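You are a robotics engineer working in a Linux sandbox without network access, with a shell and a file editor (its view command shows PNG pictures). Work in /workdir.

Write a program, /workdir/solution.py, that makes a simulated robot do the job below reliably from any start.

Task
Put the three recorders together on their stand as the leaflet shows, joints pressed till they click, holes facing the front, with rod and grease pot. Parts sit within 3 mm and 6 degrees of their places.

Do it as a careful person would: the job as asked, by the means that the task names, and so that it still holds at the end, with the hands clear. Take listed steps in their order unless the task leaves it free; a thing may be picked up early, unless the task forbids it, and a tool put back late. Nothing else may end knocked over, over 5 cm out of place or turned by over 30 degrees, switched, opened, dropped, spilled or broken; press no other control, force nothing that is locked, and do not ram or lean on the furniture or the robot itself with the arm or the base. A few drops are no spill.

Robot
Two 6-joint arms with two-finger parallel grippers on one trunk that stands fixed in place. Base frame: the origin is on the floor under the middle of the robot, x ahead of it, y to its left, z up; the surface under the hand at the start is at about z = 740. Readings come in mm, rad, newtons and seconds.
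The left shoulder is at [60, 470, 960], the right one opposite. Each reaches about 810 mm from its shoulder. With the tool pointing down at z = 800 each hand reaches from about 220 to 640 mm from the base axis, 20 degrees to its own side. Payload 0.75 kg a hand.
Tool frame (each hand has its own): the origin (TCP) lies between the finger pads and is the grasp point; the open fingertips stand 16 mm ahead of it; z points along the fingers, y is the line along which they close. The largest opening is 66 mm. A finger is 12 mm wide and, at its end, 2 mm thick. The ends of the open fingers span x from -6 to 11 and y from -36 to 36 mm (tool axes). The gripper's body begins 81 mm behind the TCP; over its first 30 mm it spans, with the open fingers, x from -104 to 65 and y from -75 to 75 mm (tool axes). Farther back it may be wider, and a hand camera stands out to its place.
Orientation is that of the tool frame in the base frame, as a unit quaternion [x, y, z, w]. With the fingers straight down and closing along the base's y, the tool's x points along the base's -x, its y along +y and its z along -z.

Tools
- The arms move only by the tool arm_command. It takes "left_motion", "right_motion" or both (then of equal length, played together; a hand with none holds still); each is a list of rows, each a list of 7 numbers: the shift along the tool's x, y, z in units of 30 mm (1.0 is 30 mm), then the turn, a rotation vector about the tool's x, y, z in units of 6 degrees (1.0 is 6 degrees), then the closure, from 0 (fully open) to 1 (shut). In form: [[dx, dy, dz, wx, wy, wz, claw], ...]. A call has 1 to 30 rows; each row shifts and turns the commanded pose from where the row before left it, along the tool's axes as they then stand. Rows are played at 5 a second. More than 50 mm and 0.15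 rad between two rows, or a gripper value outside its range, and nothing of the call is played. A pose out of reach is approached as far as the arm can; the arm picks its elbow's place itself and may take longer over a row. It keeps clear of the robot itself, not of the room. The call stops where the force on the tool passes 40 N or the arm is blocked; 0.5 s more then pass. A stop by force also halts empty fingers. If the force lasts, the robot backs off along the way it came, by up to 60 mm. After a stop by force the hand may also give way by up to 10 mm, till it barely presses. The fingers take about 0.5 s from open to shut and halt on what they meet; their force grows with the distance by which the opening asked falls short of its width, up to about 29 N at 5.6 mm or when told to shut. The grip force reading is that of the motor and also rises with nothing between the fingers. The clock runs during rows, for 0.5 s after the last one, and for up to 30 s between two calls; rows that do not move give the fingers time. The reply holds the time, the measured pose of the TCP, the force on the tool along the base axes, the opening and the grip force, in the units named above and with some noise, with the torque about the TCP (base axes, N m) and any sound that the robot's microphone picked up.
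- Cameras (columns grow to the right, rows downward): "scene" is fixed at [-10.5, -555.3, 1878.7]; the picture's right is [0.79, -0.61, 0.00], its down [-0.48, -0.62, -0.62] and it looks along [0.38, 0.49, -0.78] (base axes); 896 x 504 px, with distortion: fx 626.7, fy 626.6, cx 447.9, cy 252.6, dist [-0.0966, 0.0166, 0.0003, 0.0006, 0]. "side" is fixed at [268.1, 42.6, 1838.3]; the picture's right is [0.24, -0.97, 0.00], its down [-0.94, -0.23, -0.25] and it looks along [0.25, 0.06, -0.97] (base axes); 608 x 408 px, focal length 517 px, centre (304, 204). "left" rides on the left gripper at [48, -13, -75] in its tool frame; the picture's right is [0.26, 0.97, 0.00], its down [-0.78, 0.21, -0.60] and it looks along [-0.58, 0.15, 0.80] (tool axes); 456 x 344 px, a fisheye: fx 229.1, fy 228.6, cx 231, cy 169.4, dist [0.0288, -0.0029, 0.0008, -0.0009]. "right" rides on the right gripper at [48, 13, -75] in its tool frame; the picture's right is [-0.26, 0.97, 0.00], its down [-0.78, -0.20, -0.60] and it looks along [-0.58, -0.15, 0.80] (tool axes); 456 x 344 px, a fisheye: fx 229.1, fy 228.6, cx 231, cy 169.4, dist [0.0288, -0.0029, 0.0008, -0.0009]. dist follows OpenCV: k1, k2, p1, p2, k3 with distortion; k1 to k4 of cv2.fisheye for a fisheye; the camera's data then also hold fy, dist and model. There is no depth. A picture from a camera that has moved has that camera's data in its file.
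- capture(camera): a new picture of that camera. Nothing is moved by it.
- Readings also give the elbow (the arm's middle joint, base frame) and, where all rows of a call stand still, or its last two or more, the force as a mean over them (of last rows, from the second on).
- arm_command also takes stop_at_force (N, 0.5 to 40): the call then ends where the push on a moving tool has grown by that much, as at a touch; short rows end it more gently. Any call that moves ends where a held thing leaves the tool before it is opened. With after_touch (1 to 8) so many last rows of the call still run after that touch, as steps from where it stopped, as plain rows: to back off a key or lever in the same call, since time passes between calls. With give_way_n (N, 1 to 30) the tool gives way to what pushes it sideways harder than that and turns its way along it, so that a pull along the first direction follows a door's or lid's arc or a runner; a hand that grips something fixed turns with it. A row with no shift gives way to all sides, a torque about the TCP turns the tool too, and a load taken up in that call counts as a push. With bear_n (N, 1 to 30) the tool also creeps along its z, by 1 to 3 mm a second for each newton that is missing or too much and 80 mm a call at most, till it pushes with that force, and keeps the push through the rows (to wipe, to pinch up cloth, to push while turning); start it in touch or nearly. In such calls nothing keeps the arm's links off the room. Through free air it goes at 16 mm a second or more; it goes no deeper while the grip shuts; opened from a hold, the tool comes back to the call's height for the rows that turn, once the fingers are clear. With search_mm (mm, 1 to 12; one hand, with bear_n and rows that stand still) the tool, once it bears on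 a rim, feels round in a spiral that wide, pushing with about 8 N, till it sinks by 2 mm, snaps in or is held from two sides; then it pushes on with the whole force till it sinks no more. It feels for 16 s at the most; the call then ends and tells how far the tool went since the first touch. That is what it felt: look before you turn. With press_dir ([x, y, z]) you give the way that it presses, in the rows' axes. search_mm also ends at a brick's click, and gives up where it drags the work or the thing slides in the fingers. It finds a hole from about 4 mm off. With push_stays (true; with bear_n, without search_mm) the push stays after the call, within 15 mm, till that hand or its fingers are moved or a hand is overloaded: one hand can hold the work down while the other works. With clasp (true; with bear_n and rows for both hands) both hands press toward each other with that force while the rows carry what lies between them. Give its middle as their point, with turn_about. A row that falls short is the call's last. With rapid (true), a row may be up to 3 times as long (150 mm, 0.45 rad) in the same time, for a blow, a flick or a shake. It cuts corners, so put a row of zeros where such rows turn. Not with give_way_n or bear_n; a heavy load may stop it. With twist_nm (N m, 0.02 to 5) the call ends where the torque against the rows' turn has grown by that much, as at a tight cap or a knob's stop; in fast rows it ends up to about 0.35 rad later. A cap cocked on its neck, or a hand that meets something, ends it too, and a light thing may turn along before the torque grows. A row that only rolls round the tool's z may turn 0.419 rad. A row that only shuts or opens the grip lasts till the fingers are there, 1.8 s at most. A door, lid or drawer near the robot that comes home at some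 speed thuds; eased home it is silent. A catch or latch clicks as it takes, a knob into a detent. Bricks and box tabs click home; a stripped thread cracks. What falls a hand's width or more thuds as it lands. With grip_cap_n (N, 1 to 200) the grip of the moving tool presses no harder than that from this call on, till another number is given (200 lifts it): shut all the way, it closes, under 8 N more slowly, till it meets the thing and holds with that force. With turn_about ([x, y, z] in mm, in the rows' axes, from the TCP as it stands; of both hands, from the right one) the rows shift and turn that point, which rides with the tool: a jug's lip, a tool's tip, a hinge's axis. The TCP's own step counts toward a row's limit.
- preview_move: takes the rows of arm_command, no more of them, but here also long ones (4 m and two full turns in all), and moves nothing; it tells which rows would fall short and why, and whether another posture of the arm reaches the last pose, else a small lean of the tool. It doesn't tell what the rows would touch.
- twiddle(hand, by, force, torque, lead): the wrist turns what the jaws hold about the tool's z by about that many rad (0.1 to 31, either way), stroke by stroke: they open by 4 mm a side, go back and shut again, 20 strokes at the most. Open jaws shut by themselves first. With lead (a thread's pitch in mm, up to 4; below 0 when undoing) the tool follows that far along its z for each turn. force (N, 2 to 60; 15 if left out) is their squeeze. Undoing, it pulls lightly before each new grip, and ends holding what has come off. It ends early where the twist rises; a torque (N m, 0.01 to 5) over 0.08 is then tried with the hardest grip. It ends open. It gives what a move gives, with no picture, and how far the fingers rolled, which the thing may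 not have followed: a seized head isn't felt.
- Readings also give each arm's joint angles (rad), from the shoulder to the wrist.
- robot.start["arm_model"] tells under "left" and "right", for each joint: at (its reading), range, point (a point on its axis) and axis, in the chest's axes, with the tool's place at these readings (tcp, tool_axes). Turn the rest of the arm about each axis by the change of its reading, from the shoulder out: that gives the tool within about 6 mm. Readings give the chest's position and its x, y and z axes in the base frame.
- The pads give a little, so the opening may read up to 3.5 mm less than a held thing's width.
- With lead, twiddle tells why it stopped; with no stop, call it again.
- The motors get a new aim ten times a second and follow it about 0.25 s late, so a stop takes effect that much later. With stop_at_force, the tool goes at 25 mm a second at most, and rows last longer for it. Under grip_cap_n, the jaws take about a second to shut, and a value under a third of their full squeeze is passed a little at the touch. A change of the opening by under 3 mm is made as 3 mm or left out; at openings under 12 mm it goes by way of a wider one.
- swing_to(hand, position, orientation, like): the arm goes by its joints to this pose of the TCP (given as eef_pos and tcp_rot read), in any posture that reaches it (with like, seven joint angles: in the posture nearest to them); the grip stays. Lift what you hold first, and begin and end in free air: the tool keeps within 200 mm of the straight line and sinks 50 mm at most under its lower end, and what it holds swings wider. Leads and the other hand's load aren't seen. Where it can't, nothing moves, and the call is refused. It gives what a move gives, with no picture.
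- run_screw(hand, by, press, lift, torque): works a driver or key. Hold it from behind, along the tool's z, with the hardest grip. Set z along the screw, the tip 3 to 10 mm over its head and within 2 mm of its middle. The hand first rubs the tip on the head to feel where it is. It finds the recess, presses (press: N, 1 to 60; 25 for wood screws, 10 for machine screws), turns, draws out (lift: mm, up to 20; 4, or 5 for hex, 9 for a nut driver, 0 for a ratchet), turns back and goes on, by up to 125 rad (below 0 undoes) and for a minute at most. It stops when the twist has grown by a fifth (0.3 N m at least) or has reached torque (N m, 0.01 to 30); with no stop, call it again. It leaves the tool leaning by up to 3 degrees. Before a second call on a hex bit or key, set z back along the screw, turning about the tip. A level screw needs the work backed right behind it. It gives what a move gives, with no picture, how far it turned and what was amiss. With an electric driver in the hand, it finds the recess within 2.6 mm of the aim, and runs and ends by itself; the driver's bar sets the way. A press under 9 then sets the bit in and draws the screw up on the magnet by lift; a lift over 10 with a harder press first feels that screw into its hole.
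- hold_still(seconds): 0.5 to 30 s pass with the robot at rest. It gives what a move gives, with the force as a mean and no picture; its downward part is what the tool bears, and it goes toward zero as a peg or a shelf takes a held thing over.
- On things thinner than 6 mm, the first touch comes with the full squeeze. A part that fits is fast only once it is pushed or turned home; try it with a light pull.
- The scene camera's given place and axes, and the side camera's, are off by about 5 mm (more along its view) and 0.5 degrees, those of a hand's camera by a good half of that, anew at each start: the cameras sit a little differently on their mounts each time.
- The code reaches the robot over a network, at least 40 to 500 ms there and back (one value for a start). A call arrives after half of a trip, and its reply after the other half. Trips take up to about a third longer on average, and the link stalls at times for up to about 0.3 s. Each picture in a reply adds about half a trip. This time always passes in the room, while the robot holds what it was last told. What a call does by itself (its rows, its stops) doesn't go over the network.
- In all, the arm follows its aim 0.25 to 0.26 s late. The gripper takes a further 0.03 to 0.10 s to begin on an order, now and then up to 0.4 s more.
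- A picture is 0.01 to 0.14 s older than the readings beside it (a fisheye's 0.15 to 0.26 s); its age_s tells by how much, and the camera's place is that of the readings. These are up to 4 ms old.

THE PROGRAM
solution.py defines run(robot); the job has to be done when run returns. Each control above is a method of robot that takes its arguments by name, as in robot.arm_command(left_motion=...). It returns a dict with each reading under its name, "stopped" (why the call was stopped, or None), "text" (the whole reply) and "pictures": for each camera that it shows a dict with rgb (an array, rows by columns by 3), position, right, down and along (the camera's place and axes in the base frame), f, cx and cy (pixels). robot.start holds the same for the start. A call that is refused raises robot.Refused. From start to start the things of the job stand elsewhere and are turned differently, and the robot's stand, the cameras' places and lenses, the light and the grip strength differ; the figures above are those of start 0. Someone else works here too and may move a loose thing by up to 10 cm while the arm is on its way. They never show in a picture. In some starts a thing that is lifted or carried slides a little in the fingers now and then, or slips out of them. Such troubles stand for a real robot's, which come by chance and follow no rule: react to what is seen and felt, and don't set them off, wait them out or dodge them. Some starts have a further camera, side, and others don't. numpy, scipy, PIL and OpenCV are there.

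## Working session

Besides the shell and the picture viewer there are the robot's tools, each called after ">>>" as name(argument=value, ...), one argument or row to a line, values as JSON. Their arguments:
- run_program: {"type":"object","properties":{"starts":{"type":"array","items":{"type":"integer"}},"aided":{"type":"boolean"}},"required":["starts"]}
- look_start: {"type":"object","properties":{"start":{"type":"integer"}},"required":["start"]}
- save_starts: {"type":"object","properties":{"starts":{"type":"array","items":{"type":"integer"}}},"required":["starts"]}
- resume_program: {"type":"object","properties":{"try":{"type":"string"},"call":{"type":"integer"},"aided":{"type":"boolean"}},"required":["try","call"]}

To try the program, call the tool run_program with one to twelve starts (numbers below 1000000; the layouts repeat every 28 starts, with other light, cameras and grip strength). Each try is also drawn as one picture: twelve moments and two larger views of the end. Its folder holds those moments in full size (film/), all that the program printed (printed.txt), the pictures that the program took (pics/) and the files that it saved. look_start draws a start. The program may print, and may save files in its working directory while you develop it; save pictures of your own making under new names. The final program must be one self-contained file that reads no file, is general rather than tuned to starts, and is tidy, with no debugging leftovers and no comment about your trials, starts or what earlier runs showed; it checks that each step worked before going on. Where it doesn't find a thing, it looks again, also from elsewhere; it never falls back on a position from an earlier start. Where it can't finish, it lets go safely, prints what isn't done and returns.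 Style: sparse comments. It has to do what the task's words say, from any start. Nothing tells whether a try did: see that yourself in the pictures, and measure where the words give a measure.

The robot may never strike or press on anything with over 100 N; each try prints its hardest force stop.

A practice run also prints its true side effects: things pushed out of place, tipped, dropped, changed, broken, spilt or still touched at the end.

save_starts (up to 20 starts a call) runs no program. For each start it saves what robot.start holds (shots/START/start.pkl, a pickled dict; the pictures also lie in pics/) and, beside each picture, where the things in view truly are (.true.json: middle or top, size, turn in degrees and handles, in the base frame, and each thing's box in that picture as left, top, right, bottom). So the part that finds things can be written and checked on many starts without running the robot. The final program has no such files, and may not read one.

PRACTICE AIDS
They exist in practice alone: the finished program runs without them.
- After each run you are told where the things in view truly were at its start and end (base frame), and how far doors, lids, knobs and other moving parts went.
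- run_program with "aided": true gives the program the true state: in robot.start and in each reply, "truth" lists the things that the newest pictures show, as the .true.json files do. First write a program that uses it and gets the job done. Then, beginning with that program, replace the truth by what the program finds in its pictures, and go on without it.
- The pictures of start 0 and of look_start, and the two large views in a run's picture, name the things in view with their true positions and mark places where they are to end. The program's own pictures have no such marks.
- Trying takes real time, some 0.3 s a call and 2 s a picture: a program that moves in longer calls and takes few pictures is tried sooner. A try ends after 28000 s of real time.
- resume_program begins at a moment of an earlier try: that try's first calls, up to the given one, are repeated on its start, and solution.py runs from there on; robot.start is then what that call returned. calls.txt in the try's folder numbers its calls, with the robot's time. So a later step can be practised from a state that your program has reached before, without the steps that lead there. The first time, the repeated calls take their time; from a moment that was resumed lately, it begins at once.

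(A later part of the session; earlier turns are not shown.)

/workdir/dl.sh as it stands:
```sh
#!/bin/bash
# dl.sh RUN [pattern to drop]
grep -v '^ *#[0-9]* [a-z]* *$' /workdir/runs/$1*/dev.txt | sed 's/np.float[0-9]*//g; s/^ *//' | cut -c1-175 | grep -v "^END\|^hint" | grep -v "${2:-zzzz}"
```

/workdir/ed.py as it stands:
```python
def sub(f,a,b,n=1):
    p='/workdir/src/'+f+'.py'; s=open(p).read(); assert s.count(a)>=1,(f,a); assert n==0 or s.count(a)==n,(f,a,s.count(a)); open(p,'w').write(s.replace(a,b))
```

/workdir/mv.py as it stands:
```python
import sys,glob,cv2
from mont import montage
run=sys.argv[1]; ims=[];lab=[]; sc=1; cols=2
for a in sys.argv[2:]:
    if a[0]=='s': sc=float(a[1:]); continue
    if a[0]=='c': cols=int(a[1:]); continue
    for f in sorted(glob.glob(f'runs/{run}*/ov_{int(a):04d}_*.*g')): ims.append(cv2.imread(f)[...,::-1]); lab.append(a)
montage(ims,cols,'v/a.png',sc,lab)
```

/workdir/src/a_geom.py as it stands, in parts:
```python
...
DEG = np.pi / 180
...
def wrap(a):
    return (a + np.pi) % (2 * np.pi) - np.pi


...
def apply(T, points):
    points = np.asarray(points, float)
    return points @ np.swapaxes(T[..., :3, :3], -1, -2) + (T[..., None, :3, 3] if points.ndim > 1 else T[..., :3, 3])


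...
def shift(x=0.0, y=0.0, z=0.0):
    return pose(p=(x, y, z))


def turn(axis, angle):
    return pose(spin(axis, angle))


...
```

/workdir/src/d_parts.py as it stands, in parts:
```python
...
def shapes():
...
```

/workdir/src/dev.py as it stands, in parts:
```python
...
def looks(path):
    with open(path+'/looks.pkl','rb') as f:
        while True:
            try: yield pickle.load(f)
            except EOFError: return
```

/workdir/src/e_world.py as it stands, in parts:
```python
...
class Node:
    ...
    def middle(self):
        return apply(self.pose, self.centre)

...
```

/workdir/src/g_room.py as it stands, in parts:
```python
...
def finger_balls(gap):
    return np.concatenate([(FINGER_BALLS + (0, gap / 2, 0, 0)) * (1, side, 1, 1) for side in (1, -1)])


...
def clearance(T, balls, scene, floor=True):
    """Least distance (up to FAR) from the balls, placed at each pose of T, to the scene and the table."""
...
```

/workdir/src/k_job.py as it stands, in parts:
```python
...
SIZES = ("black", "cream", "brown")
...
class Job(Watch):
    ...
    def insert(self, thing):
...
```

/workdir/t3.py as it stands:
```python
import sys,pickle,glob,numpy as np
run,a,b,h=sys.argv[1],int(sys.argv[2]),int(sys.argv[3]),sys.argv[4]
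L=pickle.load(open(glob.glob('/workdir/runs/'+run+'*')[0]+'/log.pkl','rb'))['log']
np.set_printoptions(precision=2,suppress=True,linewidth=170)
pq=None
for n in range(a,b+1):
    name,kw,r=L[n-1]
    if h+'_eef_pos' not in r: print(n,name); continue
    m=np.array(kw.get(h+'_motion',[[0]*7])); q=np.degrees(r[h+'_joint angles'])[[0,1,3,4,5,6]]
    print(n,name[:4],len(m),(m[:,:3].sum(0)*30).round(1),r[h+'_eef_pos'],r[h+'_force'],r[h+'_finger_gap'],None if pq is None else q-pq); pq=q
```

View /workdir/v/a.png

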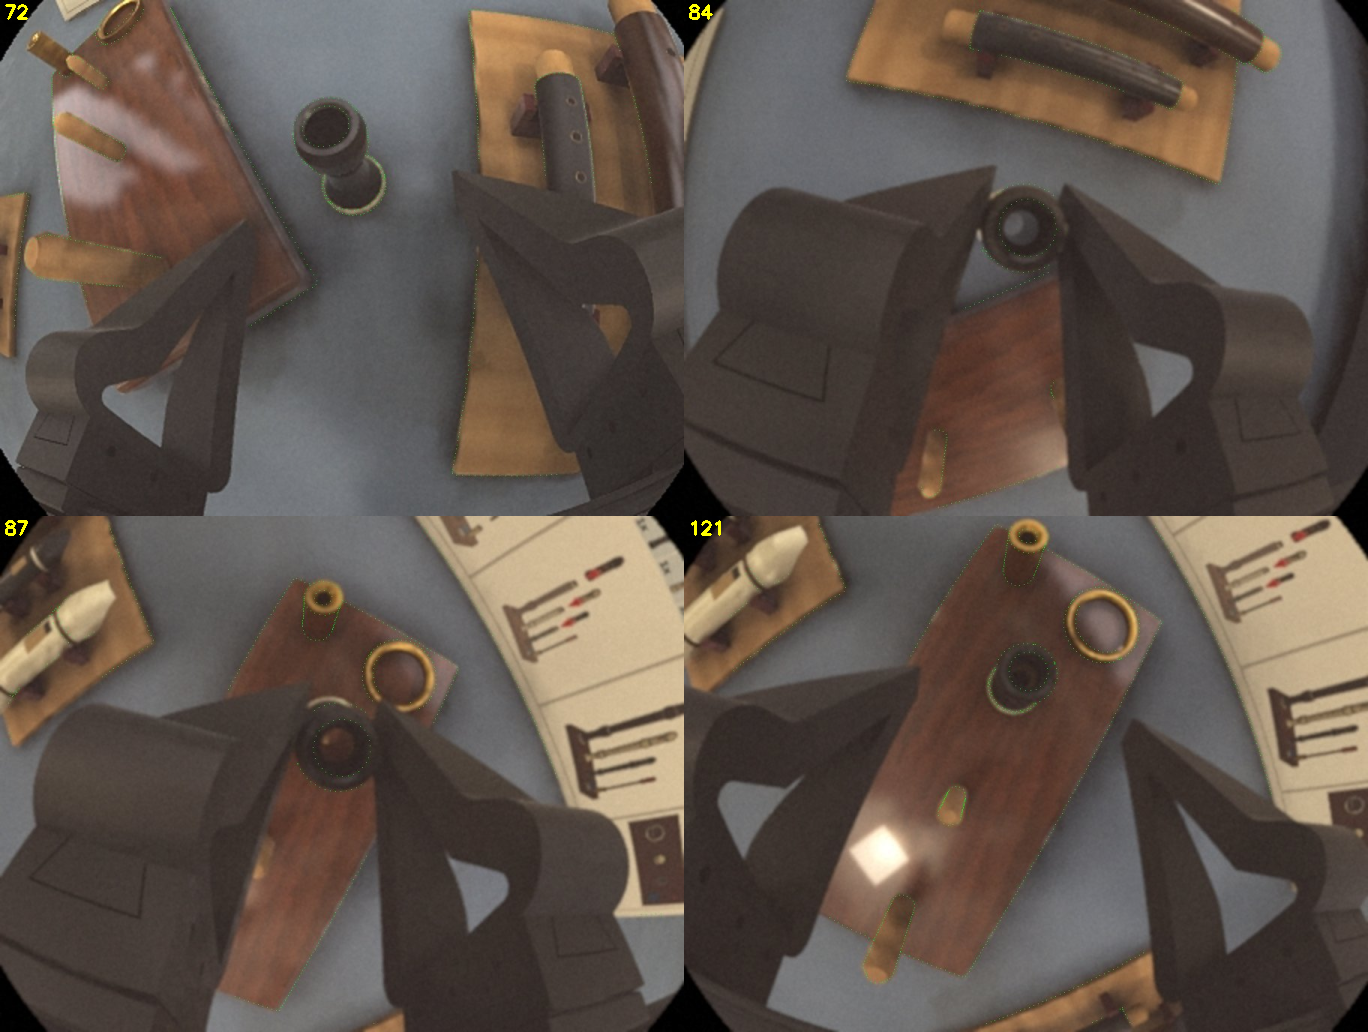

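```bash
cd /workdir; export OMP_NUM_THREADS=1 OPENBLAS_NUM_THREADS=1; python3 - <<'E'
from ed import sub
sub('i_plan','''above=(14, 14)):
    """Postures from which the arm's camera sees point so many degrees above the picture's middle: costs, postures, cameras."""''',
'''above=(14, 14), aside=0):
    """Postures from which the arm's camera sees point so many degrees above and aside of the picture's middle.
    Returns their costs, the postures and the camera's poses."""''')
sub('i_plan','''@ turn(0, -rng.uniform(*above, n) * DEG)
''','''@ turn(0, -rng.uniform(*above, n) * DEG)
    C = C @ turn(1, rng.uniform(-aside, aside, n) * DEG)
''')
sub('j_watch','''self.rng, 3000, sides, (-15, 28))''','''self.rng, 6000, sides, (-15, 30), 42)''')
sub('j_watch','''for k in np.argsort(-covered.sum(1) * sharp)[:25]:''','''for k in np.argsort(-covered.sum(1) * sharp)[:40]:''')
E
(python3 sim.py 21 14 0 2>&1 | tail -15 &  python3 sim.py 4 12 8 2>&1 | tail -15; wait); for s in 21 14 4 12 0 8; do echo $s $(grep "face.*stand" v/sim_$s.txt | sed "s/face //; s/ stand//; s/[(',)]//g; s/eft//; s/ight//; s/lack //; s/ream //; s/rown /r/; s/oot\|iddle\|ead//; s/$/ |/"); done; cat src/a_geom.py | sed -n 60,150p
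```

```text
4 yaw   14 21213222333 0 shows 3 looks 161 cpu 59 []
12 yaw  -33 21213222111 0 shows 1 looks 127 cpu 49 []
8 yaw  163 21212221112 0 shows 3 looks 124 cpu 52 []
21 yaw   30 21112222332 0 shows 2 looks 143 cpu 51 []
14 yaw   20 22112212332 0 shows 3 looks 145 cpu 60 []
0 yaw -101 21212221111 0 shows 1 looks 115 cpu 55 []
21 bf 0.40 l | cf 0.69 r | brf 1.18 r | bm 0.35 r | cm 0.72 r | brm 1.25 r | bm 0.32 r | bh 0.43 r | cm 0.80 r | ch 0.69 r | brm 1.26 r | brh 1.01 r |
14 cf 1.17 r | cf 1.07 r | bf 0.58 r | cf 0.83 r | brf 1.23 r | bm 0.68 r | cm 0.98 r | brm 1.26 r | bm 0.79 r | bh 0.79 r | cm 1.06 r | ch 1.02 r | brm 1.21 r | brh 1.18 r |
4 bf 0.71 l | cf 0.72 l | brf 1.06 l | bm 0.33 l | cm 0.64 l | brm 1.26 r | bm 0.28 l | bh 0.33 l | cm 0.71 l | ch 0.75 l | brm 1.18 r | brh 0.81 r |
12 bf 1.06 l | cf 1.20 l | brf 1.16 l | bm 0.64 l | cm 1.01 l | brm 1.26 l | bm 0.57 l | bh 0.98 l | cm 1.10 l | ch 1.05 l | brm 1.19 l | brh 0.99 l |
0 bf 1.12 l | cf 0.98 l | brf 1.15 l | bm 1.23 l | cm 1.15 l | brm 1.24 l | bm 1.10 l | bh 1.23 l | cm 1.04 l | ch 1.11 l | brm 1.22 l | brh 1.06 l |
8 bf 1.18 l | bf 1.20 l | bf 1.10 l | cf 0.96 l | brf 1.11 l | bm 1.07 l | cm 1.05 l | brm 1.23 l | bm 1.07 l | bh 1.27 l | cm 1.20 l | ch 1.20 l | brm 1.19 l | brh 0.94 l |


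def shift(x=0.0, y=0.0, z=0.0):
    return pose(p=(x, y, z))


def turn(axis, angle):
    return pose(spin(axis, angle))


def flat(x, y, z, yaw):
    return pose(spin(2, yaw), np.stack(np.broadcast_arrays(x, y, z), -1))


def yaw_of(T):
    return np.arctan2(T[1, 0] - T[0, 1], T[0, 0] + T[1, 1])


def moved(T, by):
    return pose(T[..., :3, :3], T[..., :3, 3] + by)


def twist(v):
    return pose(rot(v[3:]), v[:3])


def gap_between(A, B):
    """Shift and turn, in the axes of A, that take A to B."""
    D = inv(A) @ B
    return np.r_[D[:3, 3], rotvec(D[:3, :3])]


def tool_pose(p, z, x):
    z = unit(z)
    x = unit(np.asarray(x, float) - z * np.dot(x, z))
    return pose(np.c_[x, np.cross(z, x), z], p)


def heading(a):
    return np.stack([np.cos(a), np.sin(a), 0 * a], -1)


class Lens:
    """Projection between camera axes (right, down, along) and pixels."""

    def __init__(self, picture):
        self.f = np.array([picture["f"], picture.get("fy", picture["f"])], float)
        self.c = np.array([picture["cx"], picture["cy"]], float)
        self.fisheye = picture.get("model") == "fisheye"
        self.dist = np.zeros(5)
        given = picture.get("dist")
        if given is not None:
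            self.dist[:len(given)] = given
        self.size = np.array(picture["rgb"].shape[1::-1])

    def project(self, P):
        x, y, z = P[..., 0], P[..., 1], P[..., 2]
        k = self.dist
        if self.fisheye:
            r = np.maximum(np.hypot(x, y), 1e-9)
            t = np.arctan2(r, z)
            t2 = np.minimum(t * t, 2.0)
            s = t * (1 + t2 * (k[0] + t2 * (k[1] + t2 * (k[2] + t2 * k[3])))) / r
            u, v = x * s, y * s
        else:
            z = np.maximum(z, 1.0)
            x, y = x / z, y / z
            r2 = np.minimum(x * x + y * y, 2.5)
            s = 1 + r2 * (k[0] + r2 * (k[1] + r2 * k[4]))
            u = x * s + 2 * k[2] * x * y + k[3] * (r2 + 2 * x * x)
            v = y * s + k[2] * (r2 + 2 * y * y) + 2 * k[3] * x * y
        return np.stack([u, v], -1) * self.f + self.c

    def rays(self, pixels):
        pixels = np.asarray(pixels, float)
        m = (pixels - self.c) / self.f
        for _ in range(8):
            if self.fisheye:
                t = np.maximum(np.linalg.norm(m, axis=-1, keepdims=True), 1e-9)
                d = np.concatenate([m / t * np.sin(t), np.cos(t)], -1)
            else:
                d = np.concatenate([m, np.ones(m.shape[:-1] + (1,))], -1)
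            m = m + (pixels - self.project(d * 100)) / self.f
        return unit(d)


def picture_pose(picture):
    axes = np.c_[picture["right"], picture["down"], picture["along"]]
    return pose(Rotation.from_matrix(axes).as_matrix(), picture["position"])
```

```bash
cd /workdir; ./dl.sh 021_start21 "^creep\|^doubt\|^locate\|^recheck" | awk '/checkpoint black foot/{f=1} f' | grep "^#.*\[\|^took\|^show\|^!!\|^entered\|^askew\|^swivel" | sed 's/^\(#[0-9]* [a-z]*\).*\(\[[a-z]* *[a-z]* \[\)/\1 \2/' | cut -c1-110 | head -130
```

```text
took cream foot left h 62 tilt 90 off 0.9 gap 24.2 of 26.9
#141 left [cream foot [0.6 0.2 0.7] tilt 0.3/0 yaw -107.2/-107.0]
#144 left [cream foot [ 1.3 -0.5 -1.2] tilt 0.5/0 yaw 30.0/30.0]
#147 right [cream foot [ 1.4 -0.7 -0.8] tilt 0.1/1 yaw 29.9/30.0]
entered 37.5 of 42.0 [0.2 0.8] [1.0, -0.2, 2.5]
took brown foot right h 90 tilt 30 off 1.2 gap 32.8 of 35.5
#190 right [brown foot [ 0.1 -1.3  0.6] tilt 1.0/1 yaw 109.0/110.0]
#192 right [brown foot [-1.9 -1.6  0.6] tilt 2.2/1 yaw 30.1/31.0]
#195 left [brown foot [-0.4 -0.3 -0.4] tilt 2.4/3 yaw 30.0/30.0]
entered 57.2 of 62.0 [0.59 0.21] [-0.2, 0.7, 0.0]
took pot left h 18 tilt 68 off 0.9 gap 28.6 of 29.8
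#221 left [pot [ 1.5  0.2 -1.4] tilt 0.3/0 yaw 0.4/-80.0]
#224 left [pot [-0.1  0.  -0.8] tilt 0.9/1 yaw 175.0/95.0]
#227 right [pot [ 1.3 -0.2 -0.9] tilt 0.3/1 yaw 174.8/95.0]
#231 right [pot [ 0.7 -0.  -0.8] tilt 0.4/1 yaw 174.8/95.0]
#235 right [pot [ 1.  -0.1 -1.2] tilt 0.6/1 yaw 174.8/95.0]
#238 right [pot [ 1.  -0.5 -0.6] tilt 0.2/1 yaw 174.7/95.0]
entered 1.3 of 6.0 [ 0.23 -0.64] [-3.6, 2.6, 0.8]
askew black [0.36] True [(10.3)]
took black middle right h 49 tilt -15 off 1.0 gap 13.8 of 17.0
#276 right [black middle [-0.5 -0.9  0.1] tilt 88.8/90 yaw -98.0/-96.0]
#280 right [black middle [ 0.1 -0.7  1.1] tilt 143.4/142 yaw 5.0/148.0]
#285 left [black middle [0.5 0.1 0.3] tilt 143.1/142 yaw 6.2/148.0]
#288 left [black middle [ 0.3 -0.   0.7] tilt 143.1/142 yaw 5.6/148.0]
took black middle left h 86 tilt 0 off 0.8 gap 14.6 of 18.0
#295 right [black middle [0.8 0.2 1.1] tilt 143.0/142 yaw 1.8/148.0]
#296 left [black middle [ 0.9  0.1 -0.4] tilt 142.9/142 yaw 2.8/148.0]
#303 left [black middle [ 1.1 -0.7  0.8] tilt 0.6/2 yaw 29.4/33.0]
show black middle 0.66 [ -5. -11.]
#310 left [black middle [ 1.2  0.1 -1.2] tilt 142.0/140 yaw 59.3/171.0]
#311 right [black middle [ 0.3 -0.1  0.6] tilt 141.3/140 yaw 61.8/171.0]
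#315 right [black middle [ 0.5 -0.1  1.2] tilt 140.8/140 yaw 65.0/171.0]
#320 left [black middle [ 0.6 -0.5 -0.7] tilt 0.4/2 yaw 32.1/33.0]
#323 right [black middle [ 0.7 -0.6 -0.8] tilt 0.8/1 yaw 30.1/31.0]
#326 right [black middle [ 1.1 -0.9  0.1] tilt 0.2/1 yaw 29.6/31.0]
#328 right [black middle [ 1.  -1.  -0.3] tilt 0.3/1 yaw 29.6/31.0]
entered 10.4 of 10.7 [ 0.31 -1.91] [-1.2, 0.8, 2.2]
askew cream [-4.44] True [(1.0)]
swivel cream foot by 4.4 cost 1.1
took cream foot left h 62 tilt 30 off 1.4 gap 24.2 of 26.9
askew cream [-0.38] True [(1.2)]
took cream middle right h 96 tilt 0 off 1.0 gap 18.2 of 21.1
#386 right [cream middle [-0.2 -0.5  0.5] tilt 89.9/90 yaw -95.8/-96.0]
#390 right [cream middle [ 0.8 -0.8  0.6] tilt 66.6/66 yaw -0.3/-7.0]
#393 left [cream middle [ 0.8  0.2 -0.1] tilt 66.6/66 yaw -0.1/-7.0]
#396 left [cream middle [0.6 0.1 0.4] tilt 66.7/67 yaw 0.0/-7.0]
took cream middle left h 64 tilt 0 off 0.5 gap 16.9 of 20.3
#405 right [cream middle [ 0.5 -0.   0.4] tilt 67.0/67 yaw 0.4/-7.0]
#406 left [cream middle [ 0.5  0.5 -0. ] tilt 66.9/67 yaw 0.4/-7.0]
#411 left [cream middle [ 0.9  0.4 -1.3] tilt 0.7/0 yaw 29.2/30.0]
#415 right [cream middle [ 0.5  0.8 -0.5] tilt 0.3/1 yaw 29.8/30.0]
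#420 right [cream middle [ 0.6 -0.4 -0.3] tilt 0.3/0 yaw 29.2/30.0]
entered 10.2 of 12.8 [ 0.65 -0.99] [-2.9, 1.4, 5.1]
askew brown [-25.7] True [(1.2)]
swivel brown foot by 25.7 cost 0.6
took brown foot left h 90 tilt 75 off 0.7 gap 34.1 of 35.5
askew brown [9.28] True [(1.1)]
swivel brown foot by -9.3 cost 0.6
took brown foot left h 90 tilt 75 off 1.0 gap 32.5 of 35.5
askew brown [-10.66] True [(1.2)]
swivel brown foot by 10.7 cost 0.6
took brown foot left h 90 tilt 75 off 1.3 gap 32.0 of 35.5
askew brown [1.17] True [(1.0)]
took brown middle right h 68 tilt 0 off 0.9 gap 23.1 of 26.1
#528 right [brown middle [-1.5 -0.8  0.2] tilt 90.6/90 yaw -96.3/-96.0]
#532 right [brown middle [-0.2 -1.3 -0.4] tilt 11.9/12 yaw -16.9/-16.0]
#536 left [brown middle [-0.3 -0.8 -0.4] tilt 12.0/12 yaw -17.1/-16.0]
#539 left [brown middle [-0.1 -0.8  0.3] tilt 12.0/12 yaw -16.9/-16.0]
took brown middle left h 114 tilt 0 off 0.6 gap 23.9 of 27.2
#547 right [brown middle [-0.4 -2.2 -0.3] tilt 12.5/12 yaw -17.2/-16.0]
#548 left [brown middle [-0.1 -1.8 -0.4] tilt 12.4/12 yaw -17.2/-16.0]
#555 left [brown middle [ 1.2 -0.3  0.8] tilt 0.9/1 yaw 28.7/30.0]
#557 right [brown middle [ 0.6 -0.  -0.7] tilt 0.7/1 yaw 30.4/30.0]
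#560 right [brown middle [ 0.9 -1.1 -1. ] tilt 0.3/0 yaw 29.0/28.0]
entered 12.5 of 16.8 [-0.11 -0.18] [0.1, 1.7, 1.6]
took rod right h 153 tilt 0 off 0.3 gap 1.8 of 5.2
#586 right [rod [ 0.1 -2.1 -0.4] tilt 88.4/90 yaw -96.9/-96.0]
#590 right [rod [1.5 5.6 3. ] tilt 89.6/87 yaw -2.6/-81.0]
#593 left [rod [2.2 0.1 4.3] tilt 90.5/87 yaw -8.4/-81.0]
!! the rod is not where it was
#599 right [rod [-0.9 -4.5 -1.5] tilt 90.0/90 yaw -27.7/-79.0]
#604 left [rod [ 0.5 -5.9  0.2] tilt 90.0/90 yaw -27.0/-79.0]
#607 left [rod [ 0.3 -5.9  0. ] tilt 90.0/90 yaw -26.6/-79.0]
took rod left h 209 tilt 0 off 1.0 gap 10.4 of 13.2
#616 right [rod [ 0.6 -6.5 -0.4] tilt 89.7/90 yaw -26.4/-78.0]
#617 left [rod [ 0.1 -5.3 -0.8] tilt 89.6/90 yaw -27.2/-78.0]
#620 left [rod [ 4.4 -2.5 -0.1] tilt 5.9/8 yaw 19.3/11.0]
#623 right [rod [ 0.7 -1.4 -1.3] tilt 2.5/2 yaw 18.8/10.0]
#626 right [rod [ 0.5 -0.9 -1.2] tilt 0.1/1 yaw 19.2/10.0]
#628 right [rod [ 0.9 -0.6 -0.9] tilt 0.2/1 yaw 19.3/10.0]
#633 right [rod [ 0.9 -0.6 -1.5] tilt 0.2/0 yaw 18.5/10.0]
entered 31.0 of 38.0 [-0.2  -1.02] [0.7, 0.7, 1.3]
askew black [3.55 3.44] True [(2.5), (1.1)]
swivel black middle by -3.5 cost 0.1
took black middle left h 61 tilt 0 off 1.2 gap 13.5 of 17.3
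askew black [-0.59 -0.78] True [(2.4), (0.8)]
took black head left h 11 tilt 15 off 0.5 gap 21.6 of 24.0
#697 left [black head [0.2 0.4 0.2] tilt 90.5/90 yaw -95.7/-95.0]
#704 left [black head [-0.6  0.9 -0.4] tilt 31.0/31 yaw -129.6/-127.0]
#708 right [black head [ 0.3 -0.3 -0.6] tilt 31.1/31 yaw -129.8/-126.0]
#710 right [black head [ 0.2 -0.6 -0.6] tilt 31.3/31 yaw -129.8/-126.0]
took black head right h 73 tilt 30 off 0.4 gap 19.0 of 22.8
#717 left [black head [-0.2  0.4 -0.1] tilt 31.2/31 yaw -130.1/-126.0]
#718 right [black head [ 0.3 -0.2 -0.5] tilt 31.1/31 yaw -130.3/-126.0]
#725 right [black head [0.1 0.2 1. ] tilt 129.3/130 yaw -3.9/-82.0]
#730 left [black head [-0.1 -0.2  0.6] tilt 129.5/131 yaw -4.0/-82.0]
#733 left [black head [ 0.1 -0.1  1.2] tilt 129.7/131 yaw -3.9/-82.0]
took black head left h 33 tilt 0 off 0.9 gap 15.6 of 19.4
#740 right [black head [-0.3  0.2  0.5] tilt 130.1/130 yaw -1.8/-82.0]
#741 left [black head [-0.3  0.3  0.3] tilt 130.7/130 yaw -1.7/-82.0]
#746 left [black head [ 0.7 -0.4 -0.1] tilt 0.9/1 yaw 28.3/30.0]
#749 right [black head [ 0.5 -0.5 -1.5] tilt 1.3/1 yaw 28.3/30.0]
#751 right [black head [ 0.5 -0.4 -1.8] tilt 1.5/1 yaw 28.4/30.0]
#753 right [black head [ 0.4 -0.3 -0.9] tilt 1.6/1 yaw 28.3/30.0]
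show black head 1.22 [  6. -17.]
!! swing_to was refused: it found no way there; nothing moved
#757 left [black head [ 1.1 -0.8 -0.7] tilt 0.8/0 yaw 28.5/30.0]
#759 right [black head [ 0.6  0.1 -0.6] tilt 0.4/0 yaw 28.5/30.0]
#761 right [black head [ 0.9 -0.3 -1.3] tilt 0.3/0 yaw 28.6/30.0]
#763 right [black head [ 1.  -0.5 -1.1] tilt 0.3/0 yaw 28.6/30.0]
show black head 0.98 [ 13. -16.]
#766 left [black head [ 0.1 -1.1  0.2] tilt 29.7/29 yaw -25.5/-21.0]
#767 right [black head [ 0.3 -0.8  0.7] tilt 29.5/29 yaw -25.4/-21.0]
#772 right [black head [ 0.4 -0.5 -0.2] tilt 29.2/29 yaw -25.5/-21.0]
#774 right [black head [ 0.6 -0.5 -0.2] tilt 29.2/29 yaw -25.5/-21.0]
#776 right [black head [ 0.5 -0.6 -0.2] tilt 29.2/29 yaw -25.5/-21.0]
show black head 1.11 [16. -2.]
#784 left [black head [ 1.8 -0.7 -0.2] tilt 115.1/115 yaw 13.0/-132.0]
#785 right [black head [ 1.  -0.4 -0.4] tilt 115.1/115 yaw 12.3/-132.0]
#787 right [black head [ 0.1 -0.4 -0.1] tilt 115.0/115 yaw 12.0/-132.0]
```

```bash
cd /workdir; cat > yw.py <<'E'
import sys,glob; sys.path.insert(0,'/workdir/src')
from dev import *
import re
for run in sys.argv[1:]:
    d=glob.glob('/workdir/runs/'+run+'*')[0]; print('==',run)
    log=open(d+'/dev.txt').read().split('\n'); ev={}; cur=[]
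    for l in log:
        m=re.match(r' *#(\d+) ',l)
        if m: ev[int(m[1])]=cur; cur=[]
        elif re.match(r' *(took|entered|swivel|face|show|!!|STOPPED)',l): cur.append(' '.join(l.split()[:4]))
    last={}
    for L in looks(d):
        T=L['truth']
        for c in SIZES:
            n=c+' foot'
            if n in T and 'stand' in T and n not in L['held']:
                t=T[n]; y=wrap((t['yaw']-T['stand']['yaw'])*DEG)/DEG
                on=abs(t['centre'][2]-740-24-SCALES[c][1]*52.25)<4
                if on and (n not in last or abs(y-last[n][0])>2.5):
                    print(n,'%.0f'%y,'at',last.get(n,(0,0))[1],'-',L['n'],L['camera'],L['held'],ev.get(L['n'])); last[n]=[y,L['n']]
                if on: last[n][1]=L['n']
E
python3 yw.py 021_start21 021_start4 021_start12 | cut -c1-190
```

```text
== 021_start21
black foot -8 at 0 - 121 left [] ['entered 26.9 of 31.0']
cream foot 0 at 0 - 158 left [] ['entered 37.5 of 42.0']
brown foot 0 at 0 - 207 right [] ['entered 57.2 of 62.0']
cream foot -4 at 328 - 343 left [] ['entered 10.4 of 10.7']
brown foot -25 at 328 - 343 left [] ['entered 10.4 of 10.7']
cream foot 0 at 357 - 368 left [] ['took cream foot left']
brown foot 9 at 452 - 462 left [] ['took brown foot left']
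brown foot -11 at 476 - 486 left [] ['took brown foot left']
brown foot 0 at 499 - 510 left [] ['took brown foot left']
black foot -11 at 670 - 679 left [] ['took black middle left']
cream foot -3 at 1031 - 1041 left [] ['took cream head left']
== 021_start4
black foot -15 at 0 - 133 left [] ['entered 26.5 of 31.0']
black foot 45 at 159 - 168 left [] ['took black foot left']
black foot -5 at 202 - 213 left [] ['took black foot left']
black foot -72 at 238 - 249 left [] ['took black foot left']
black foot 0 at 257 - 269 left [] ['took black foot left']
cream foot 15 at 0 - 322 left [] ['entered 36.5 of 42.0']
brown foot 1 at 0 - 393 left [] ['entered 57.0 of 62.0']
black foot -25 at 479 - 491 left [] ['took black foot left']
black foot 3 at 504 - 514 left [] ['took black foot left']
black foot -68 at 547 - 558 left [] ['took black foot left']
black foot 3 at 573 - 586 left [] ['took black foot left']
black foot -24 at 616 - 627 left [] ['took black foot left']
black foot 0 at 639 - 651 left [] ['took black foot left']
cream foot 4 at 768 - 778 left [] ['took cream foot left']
cream foot 0 at 792 - 803 left [] ['took cream foot left']
== 021_start12
black foot 1 at 0 - 114 left [] ['entered 25.7 of 31.0']
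cream foot 0 at 0 - 176 left [] ['entered 36.5 of 42.0']
brown foot 0 at 0 - 238 left [] ['entered 56.5 of 62.0']
```

```bash
cd /workdir; export OMP_NUM_THREADS=1 OPENBLAS_NUM_THREADS=1; cat > t.py <<'E'
import sys; sys.path.insert(0,'/workdir/src')
from dev import *
L={l['n']:l for l in looks('runs/021_start21') if l['n'] in (328,343)}
a,b=L[328],L[343]
tool=a['robot'][2]; G=inv(a['poses']['black middle'])@tool; print(G.round(2))
T=b['poses']['black middle']@G
S=shapes()
for n in ('cream foot','brown foot'):
  scene=[(S[n],b['poses'][n])]
  for gap,back in ((15,0),(31,0),(31,20),(31,45),(66,45)):
    X=(T@shift(z=-back))[None]
    print(n,gap,back,clearance(X,finger_balls(gap),scene,False),clearance(X,PALM_BALLS,scene,False), apply(inv(X[0])@b['poses'][n],EZ*S[n][0].corners[:,2].max()).round())
E
python3 t.py; python3 t3.py 021_start21 329 343 left | cut -c1-150;  python3 mv.py 021_start21 323 326 328 343 s0.75 c2
```

```text
[[-0.01  1.   -0.01 -7.31]
 [ 0.03 -0.01 -1.    0.43]
 [-1.   -0.01 -0.03 88.49]
 [ 0.    0.    0.    1.  ]]
cream foot 15 0 [40.] [40.] [ 61. -54.   2.]
cream foot 31 0 [40.] [40.] [ 61. -54.   2.]
cream foot 31 20 [40.] [40.] [ 61. -54.  22.]
cream foot 31 45 [40.] [40.] [ 61. -54.  47.]
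cream foot 66 45 [40.] [40.] [ 61. -54.  47.]
brown foot 15 0 [40.] [40.] [  28. -127.    2.]
brown foot 31 0 [40.] [40.] [  28. -127.    2.]
brown foot 31 20 [40.] [40.] [  28. -127.   22.]
brown foot 31 45 [40.] [40.] [  28. -127.   47.]
brown foot 66 45 [40.] [40.] [  28. -127.   47.]
329 arm_ 1 [15.4  0.9  0.2] [527.4, 171.9, 914.3] [-1.1, 0.3, 1.2] 14.6 None
330 arm_ 1 [1.4 0.8 1.5] [528.1, 172.0, 911.7] [-2.6, 0.5, 0.3] 14.6 [ 0.    0.34 -0.11  0.23  0.   -0.06]
331 arm_ 1 [ 2.5 -0.4  0.5] [529.4, 172.8, 908.7] [-1.9, 0.5, 2.7] 14.6 [ 0.    0.57 -0.11  0.8  -0.23 -1.03]
332 arm_ 1 [-17.   -2.5   0.8] [528.0, 171.0, 910.0] [0.4, -0.6, -2.9] 14.3 [ 0.   -0.29 -0.11 -1.09  0.29  0.92]
333 arm_ 4 [19.4  1.4 -0.2] [528.5, 170.5, 907.0] [-1.2, 0.8, 2.2] 14.3 [ 0.    0.97 -0.4   0.57 -0.97 -0.92]
334 arm_ 4 [ 5.5 -0.5 -1.9] [530.3, 170.4, 907.6] [0.8, -0.1, 5.3] 14.3 [ 0.23  0.    0.    0.92  0.11 -0.4 ]
335 arm_ 4 [ 5.8 -2.  -2.8] [527.6, 171.2, 902.6] [1.9, -1.9, 5.8] 14.3 [ 0.   -0.17  0.52 -0.69  0.8   0.4 ]
336 arm_ 4 [ 5.5 -0.  -0.7] [527.2, 171.4, 902.5] [2.3, -1.1, 6.4] 14.3 [-0.11  0.    0.11 -0.34 -0.11 -0.11]
337 arm_ 4 [ 5.5  0.3 -0.4] [527.0, 171.9, 900.0] [0.7, 0.2, 8.5] 14.3 [-0.11  0.46  0.    0.23 -0.4  -0.17]
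338 arm_ 4 [5.4 0.2 0.1] [527.4, 172.6, 897.2] [-1.9, 0.9, 12.9] 14.3 [-0.11  0.63 -0.23  0.17 -0.52 -0.11]
339 arm_ 3 [-22.4   2.4   2.4] [527.9, 172.5, 897.6] [-0.8, 1.0, -1.9] 14.3 [ 0.11 -0.11  0.    0.34  0.   -0.11]
340 arm_ 3 [0. 0. 0.] [528.0, 172.5, 897.7] [0.1, -0.9, 0.0] 31.5 [ 0.    0.    0.    0.    0.   -0.06]
341 arm_ 5 [ -6.8  -2.  -45.6] [507.7, 211.7, 900.4] [3.2, -1.2, -1.4] 31.5 [-4.87 -2.98  7.33 -3.21 -4.87 -2.12]
342 arm_ 3 [0. 0. 0.] [507.3, 211.8, 901.0] [2.6, -0.3, -2.9] 66.0 [ 0.   -0.23  0.17  0.    0.    0.  ]
343 capture
```

View /workdir/v/a.png

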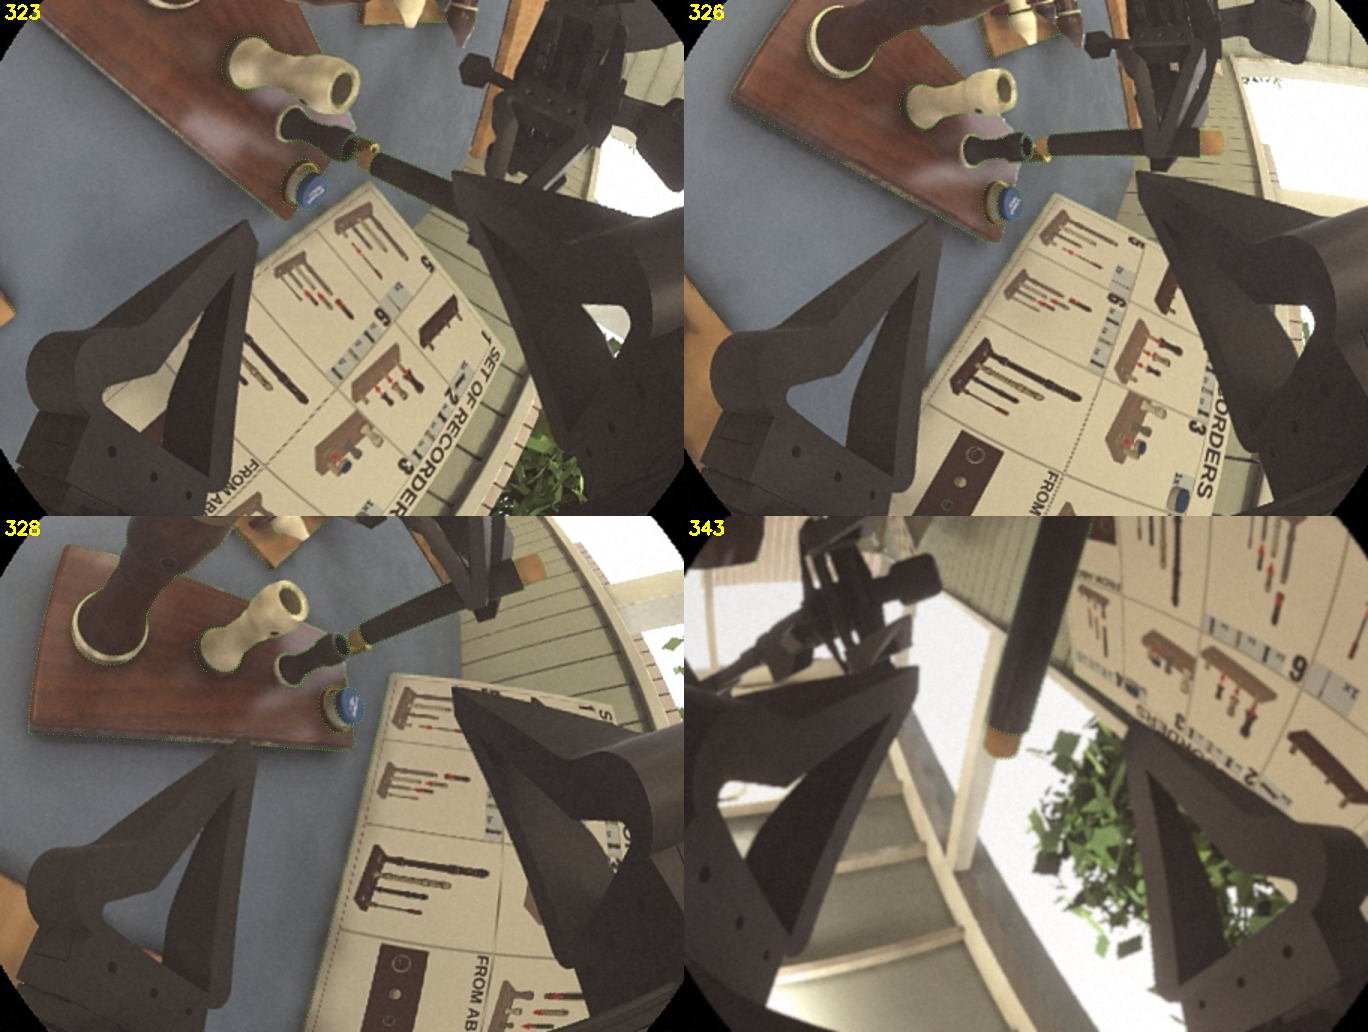

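```bash
cd /workdir; ls; wc -l src/*.py; ls runs | tail -30
```

```text
__pycache__
armfit.py
ba.pkl
ba.py
dl.sh
dump.py
ed.py
ev.py
feas.py
fr.py
hr.pkl
hr.py
mont.py
mv.py
o1.txt
o2.txt
off.py
old
pics
prof.py
rolls.py
runs
shapes.py
shots
sim.py
solution.py
src
start0
t.py
t2.py
t3.py
unw.py
v
yw.py
   148 src/a_geom.py
    75 src/b_kin.py
   270 src/c_solid.py
   135 src/d_parts.py
   120 src/dev.py
   265 src/e_world.py
   171 src/f_find.py
   135 src/g_room.py
   194 src/h_motion.py
   154 src/i_plan.py
   350 src/j_watch.py
   524 src/k_job.py
  2541 total
006_start1
006_start2
006_start9
007_start22
008_start22
009_start22
010_start22
011_start22
012_start22
013_start22
014_start1
014_start9
015_start1
015_start2
015_start21
015_start7
016_start0
016_start1
017_start1
017_start13
018_start13
019_start3
019_start4
020_start12
020_start17
020_start4
020_start5
021_start12
021_start21
021_start4
```

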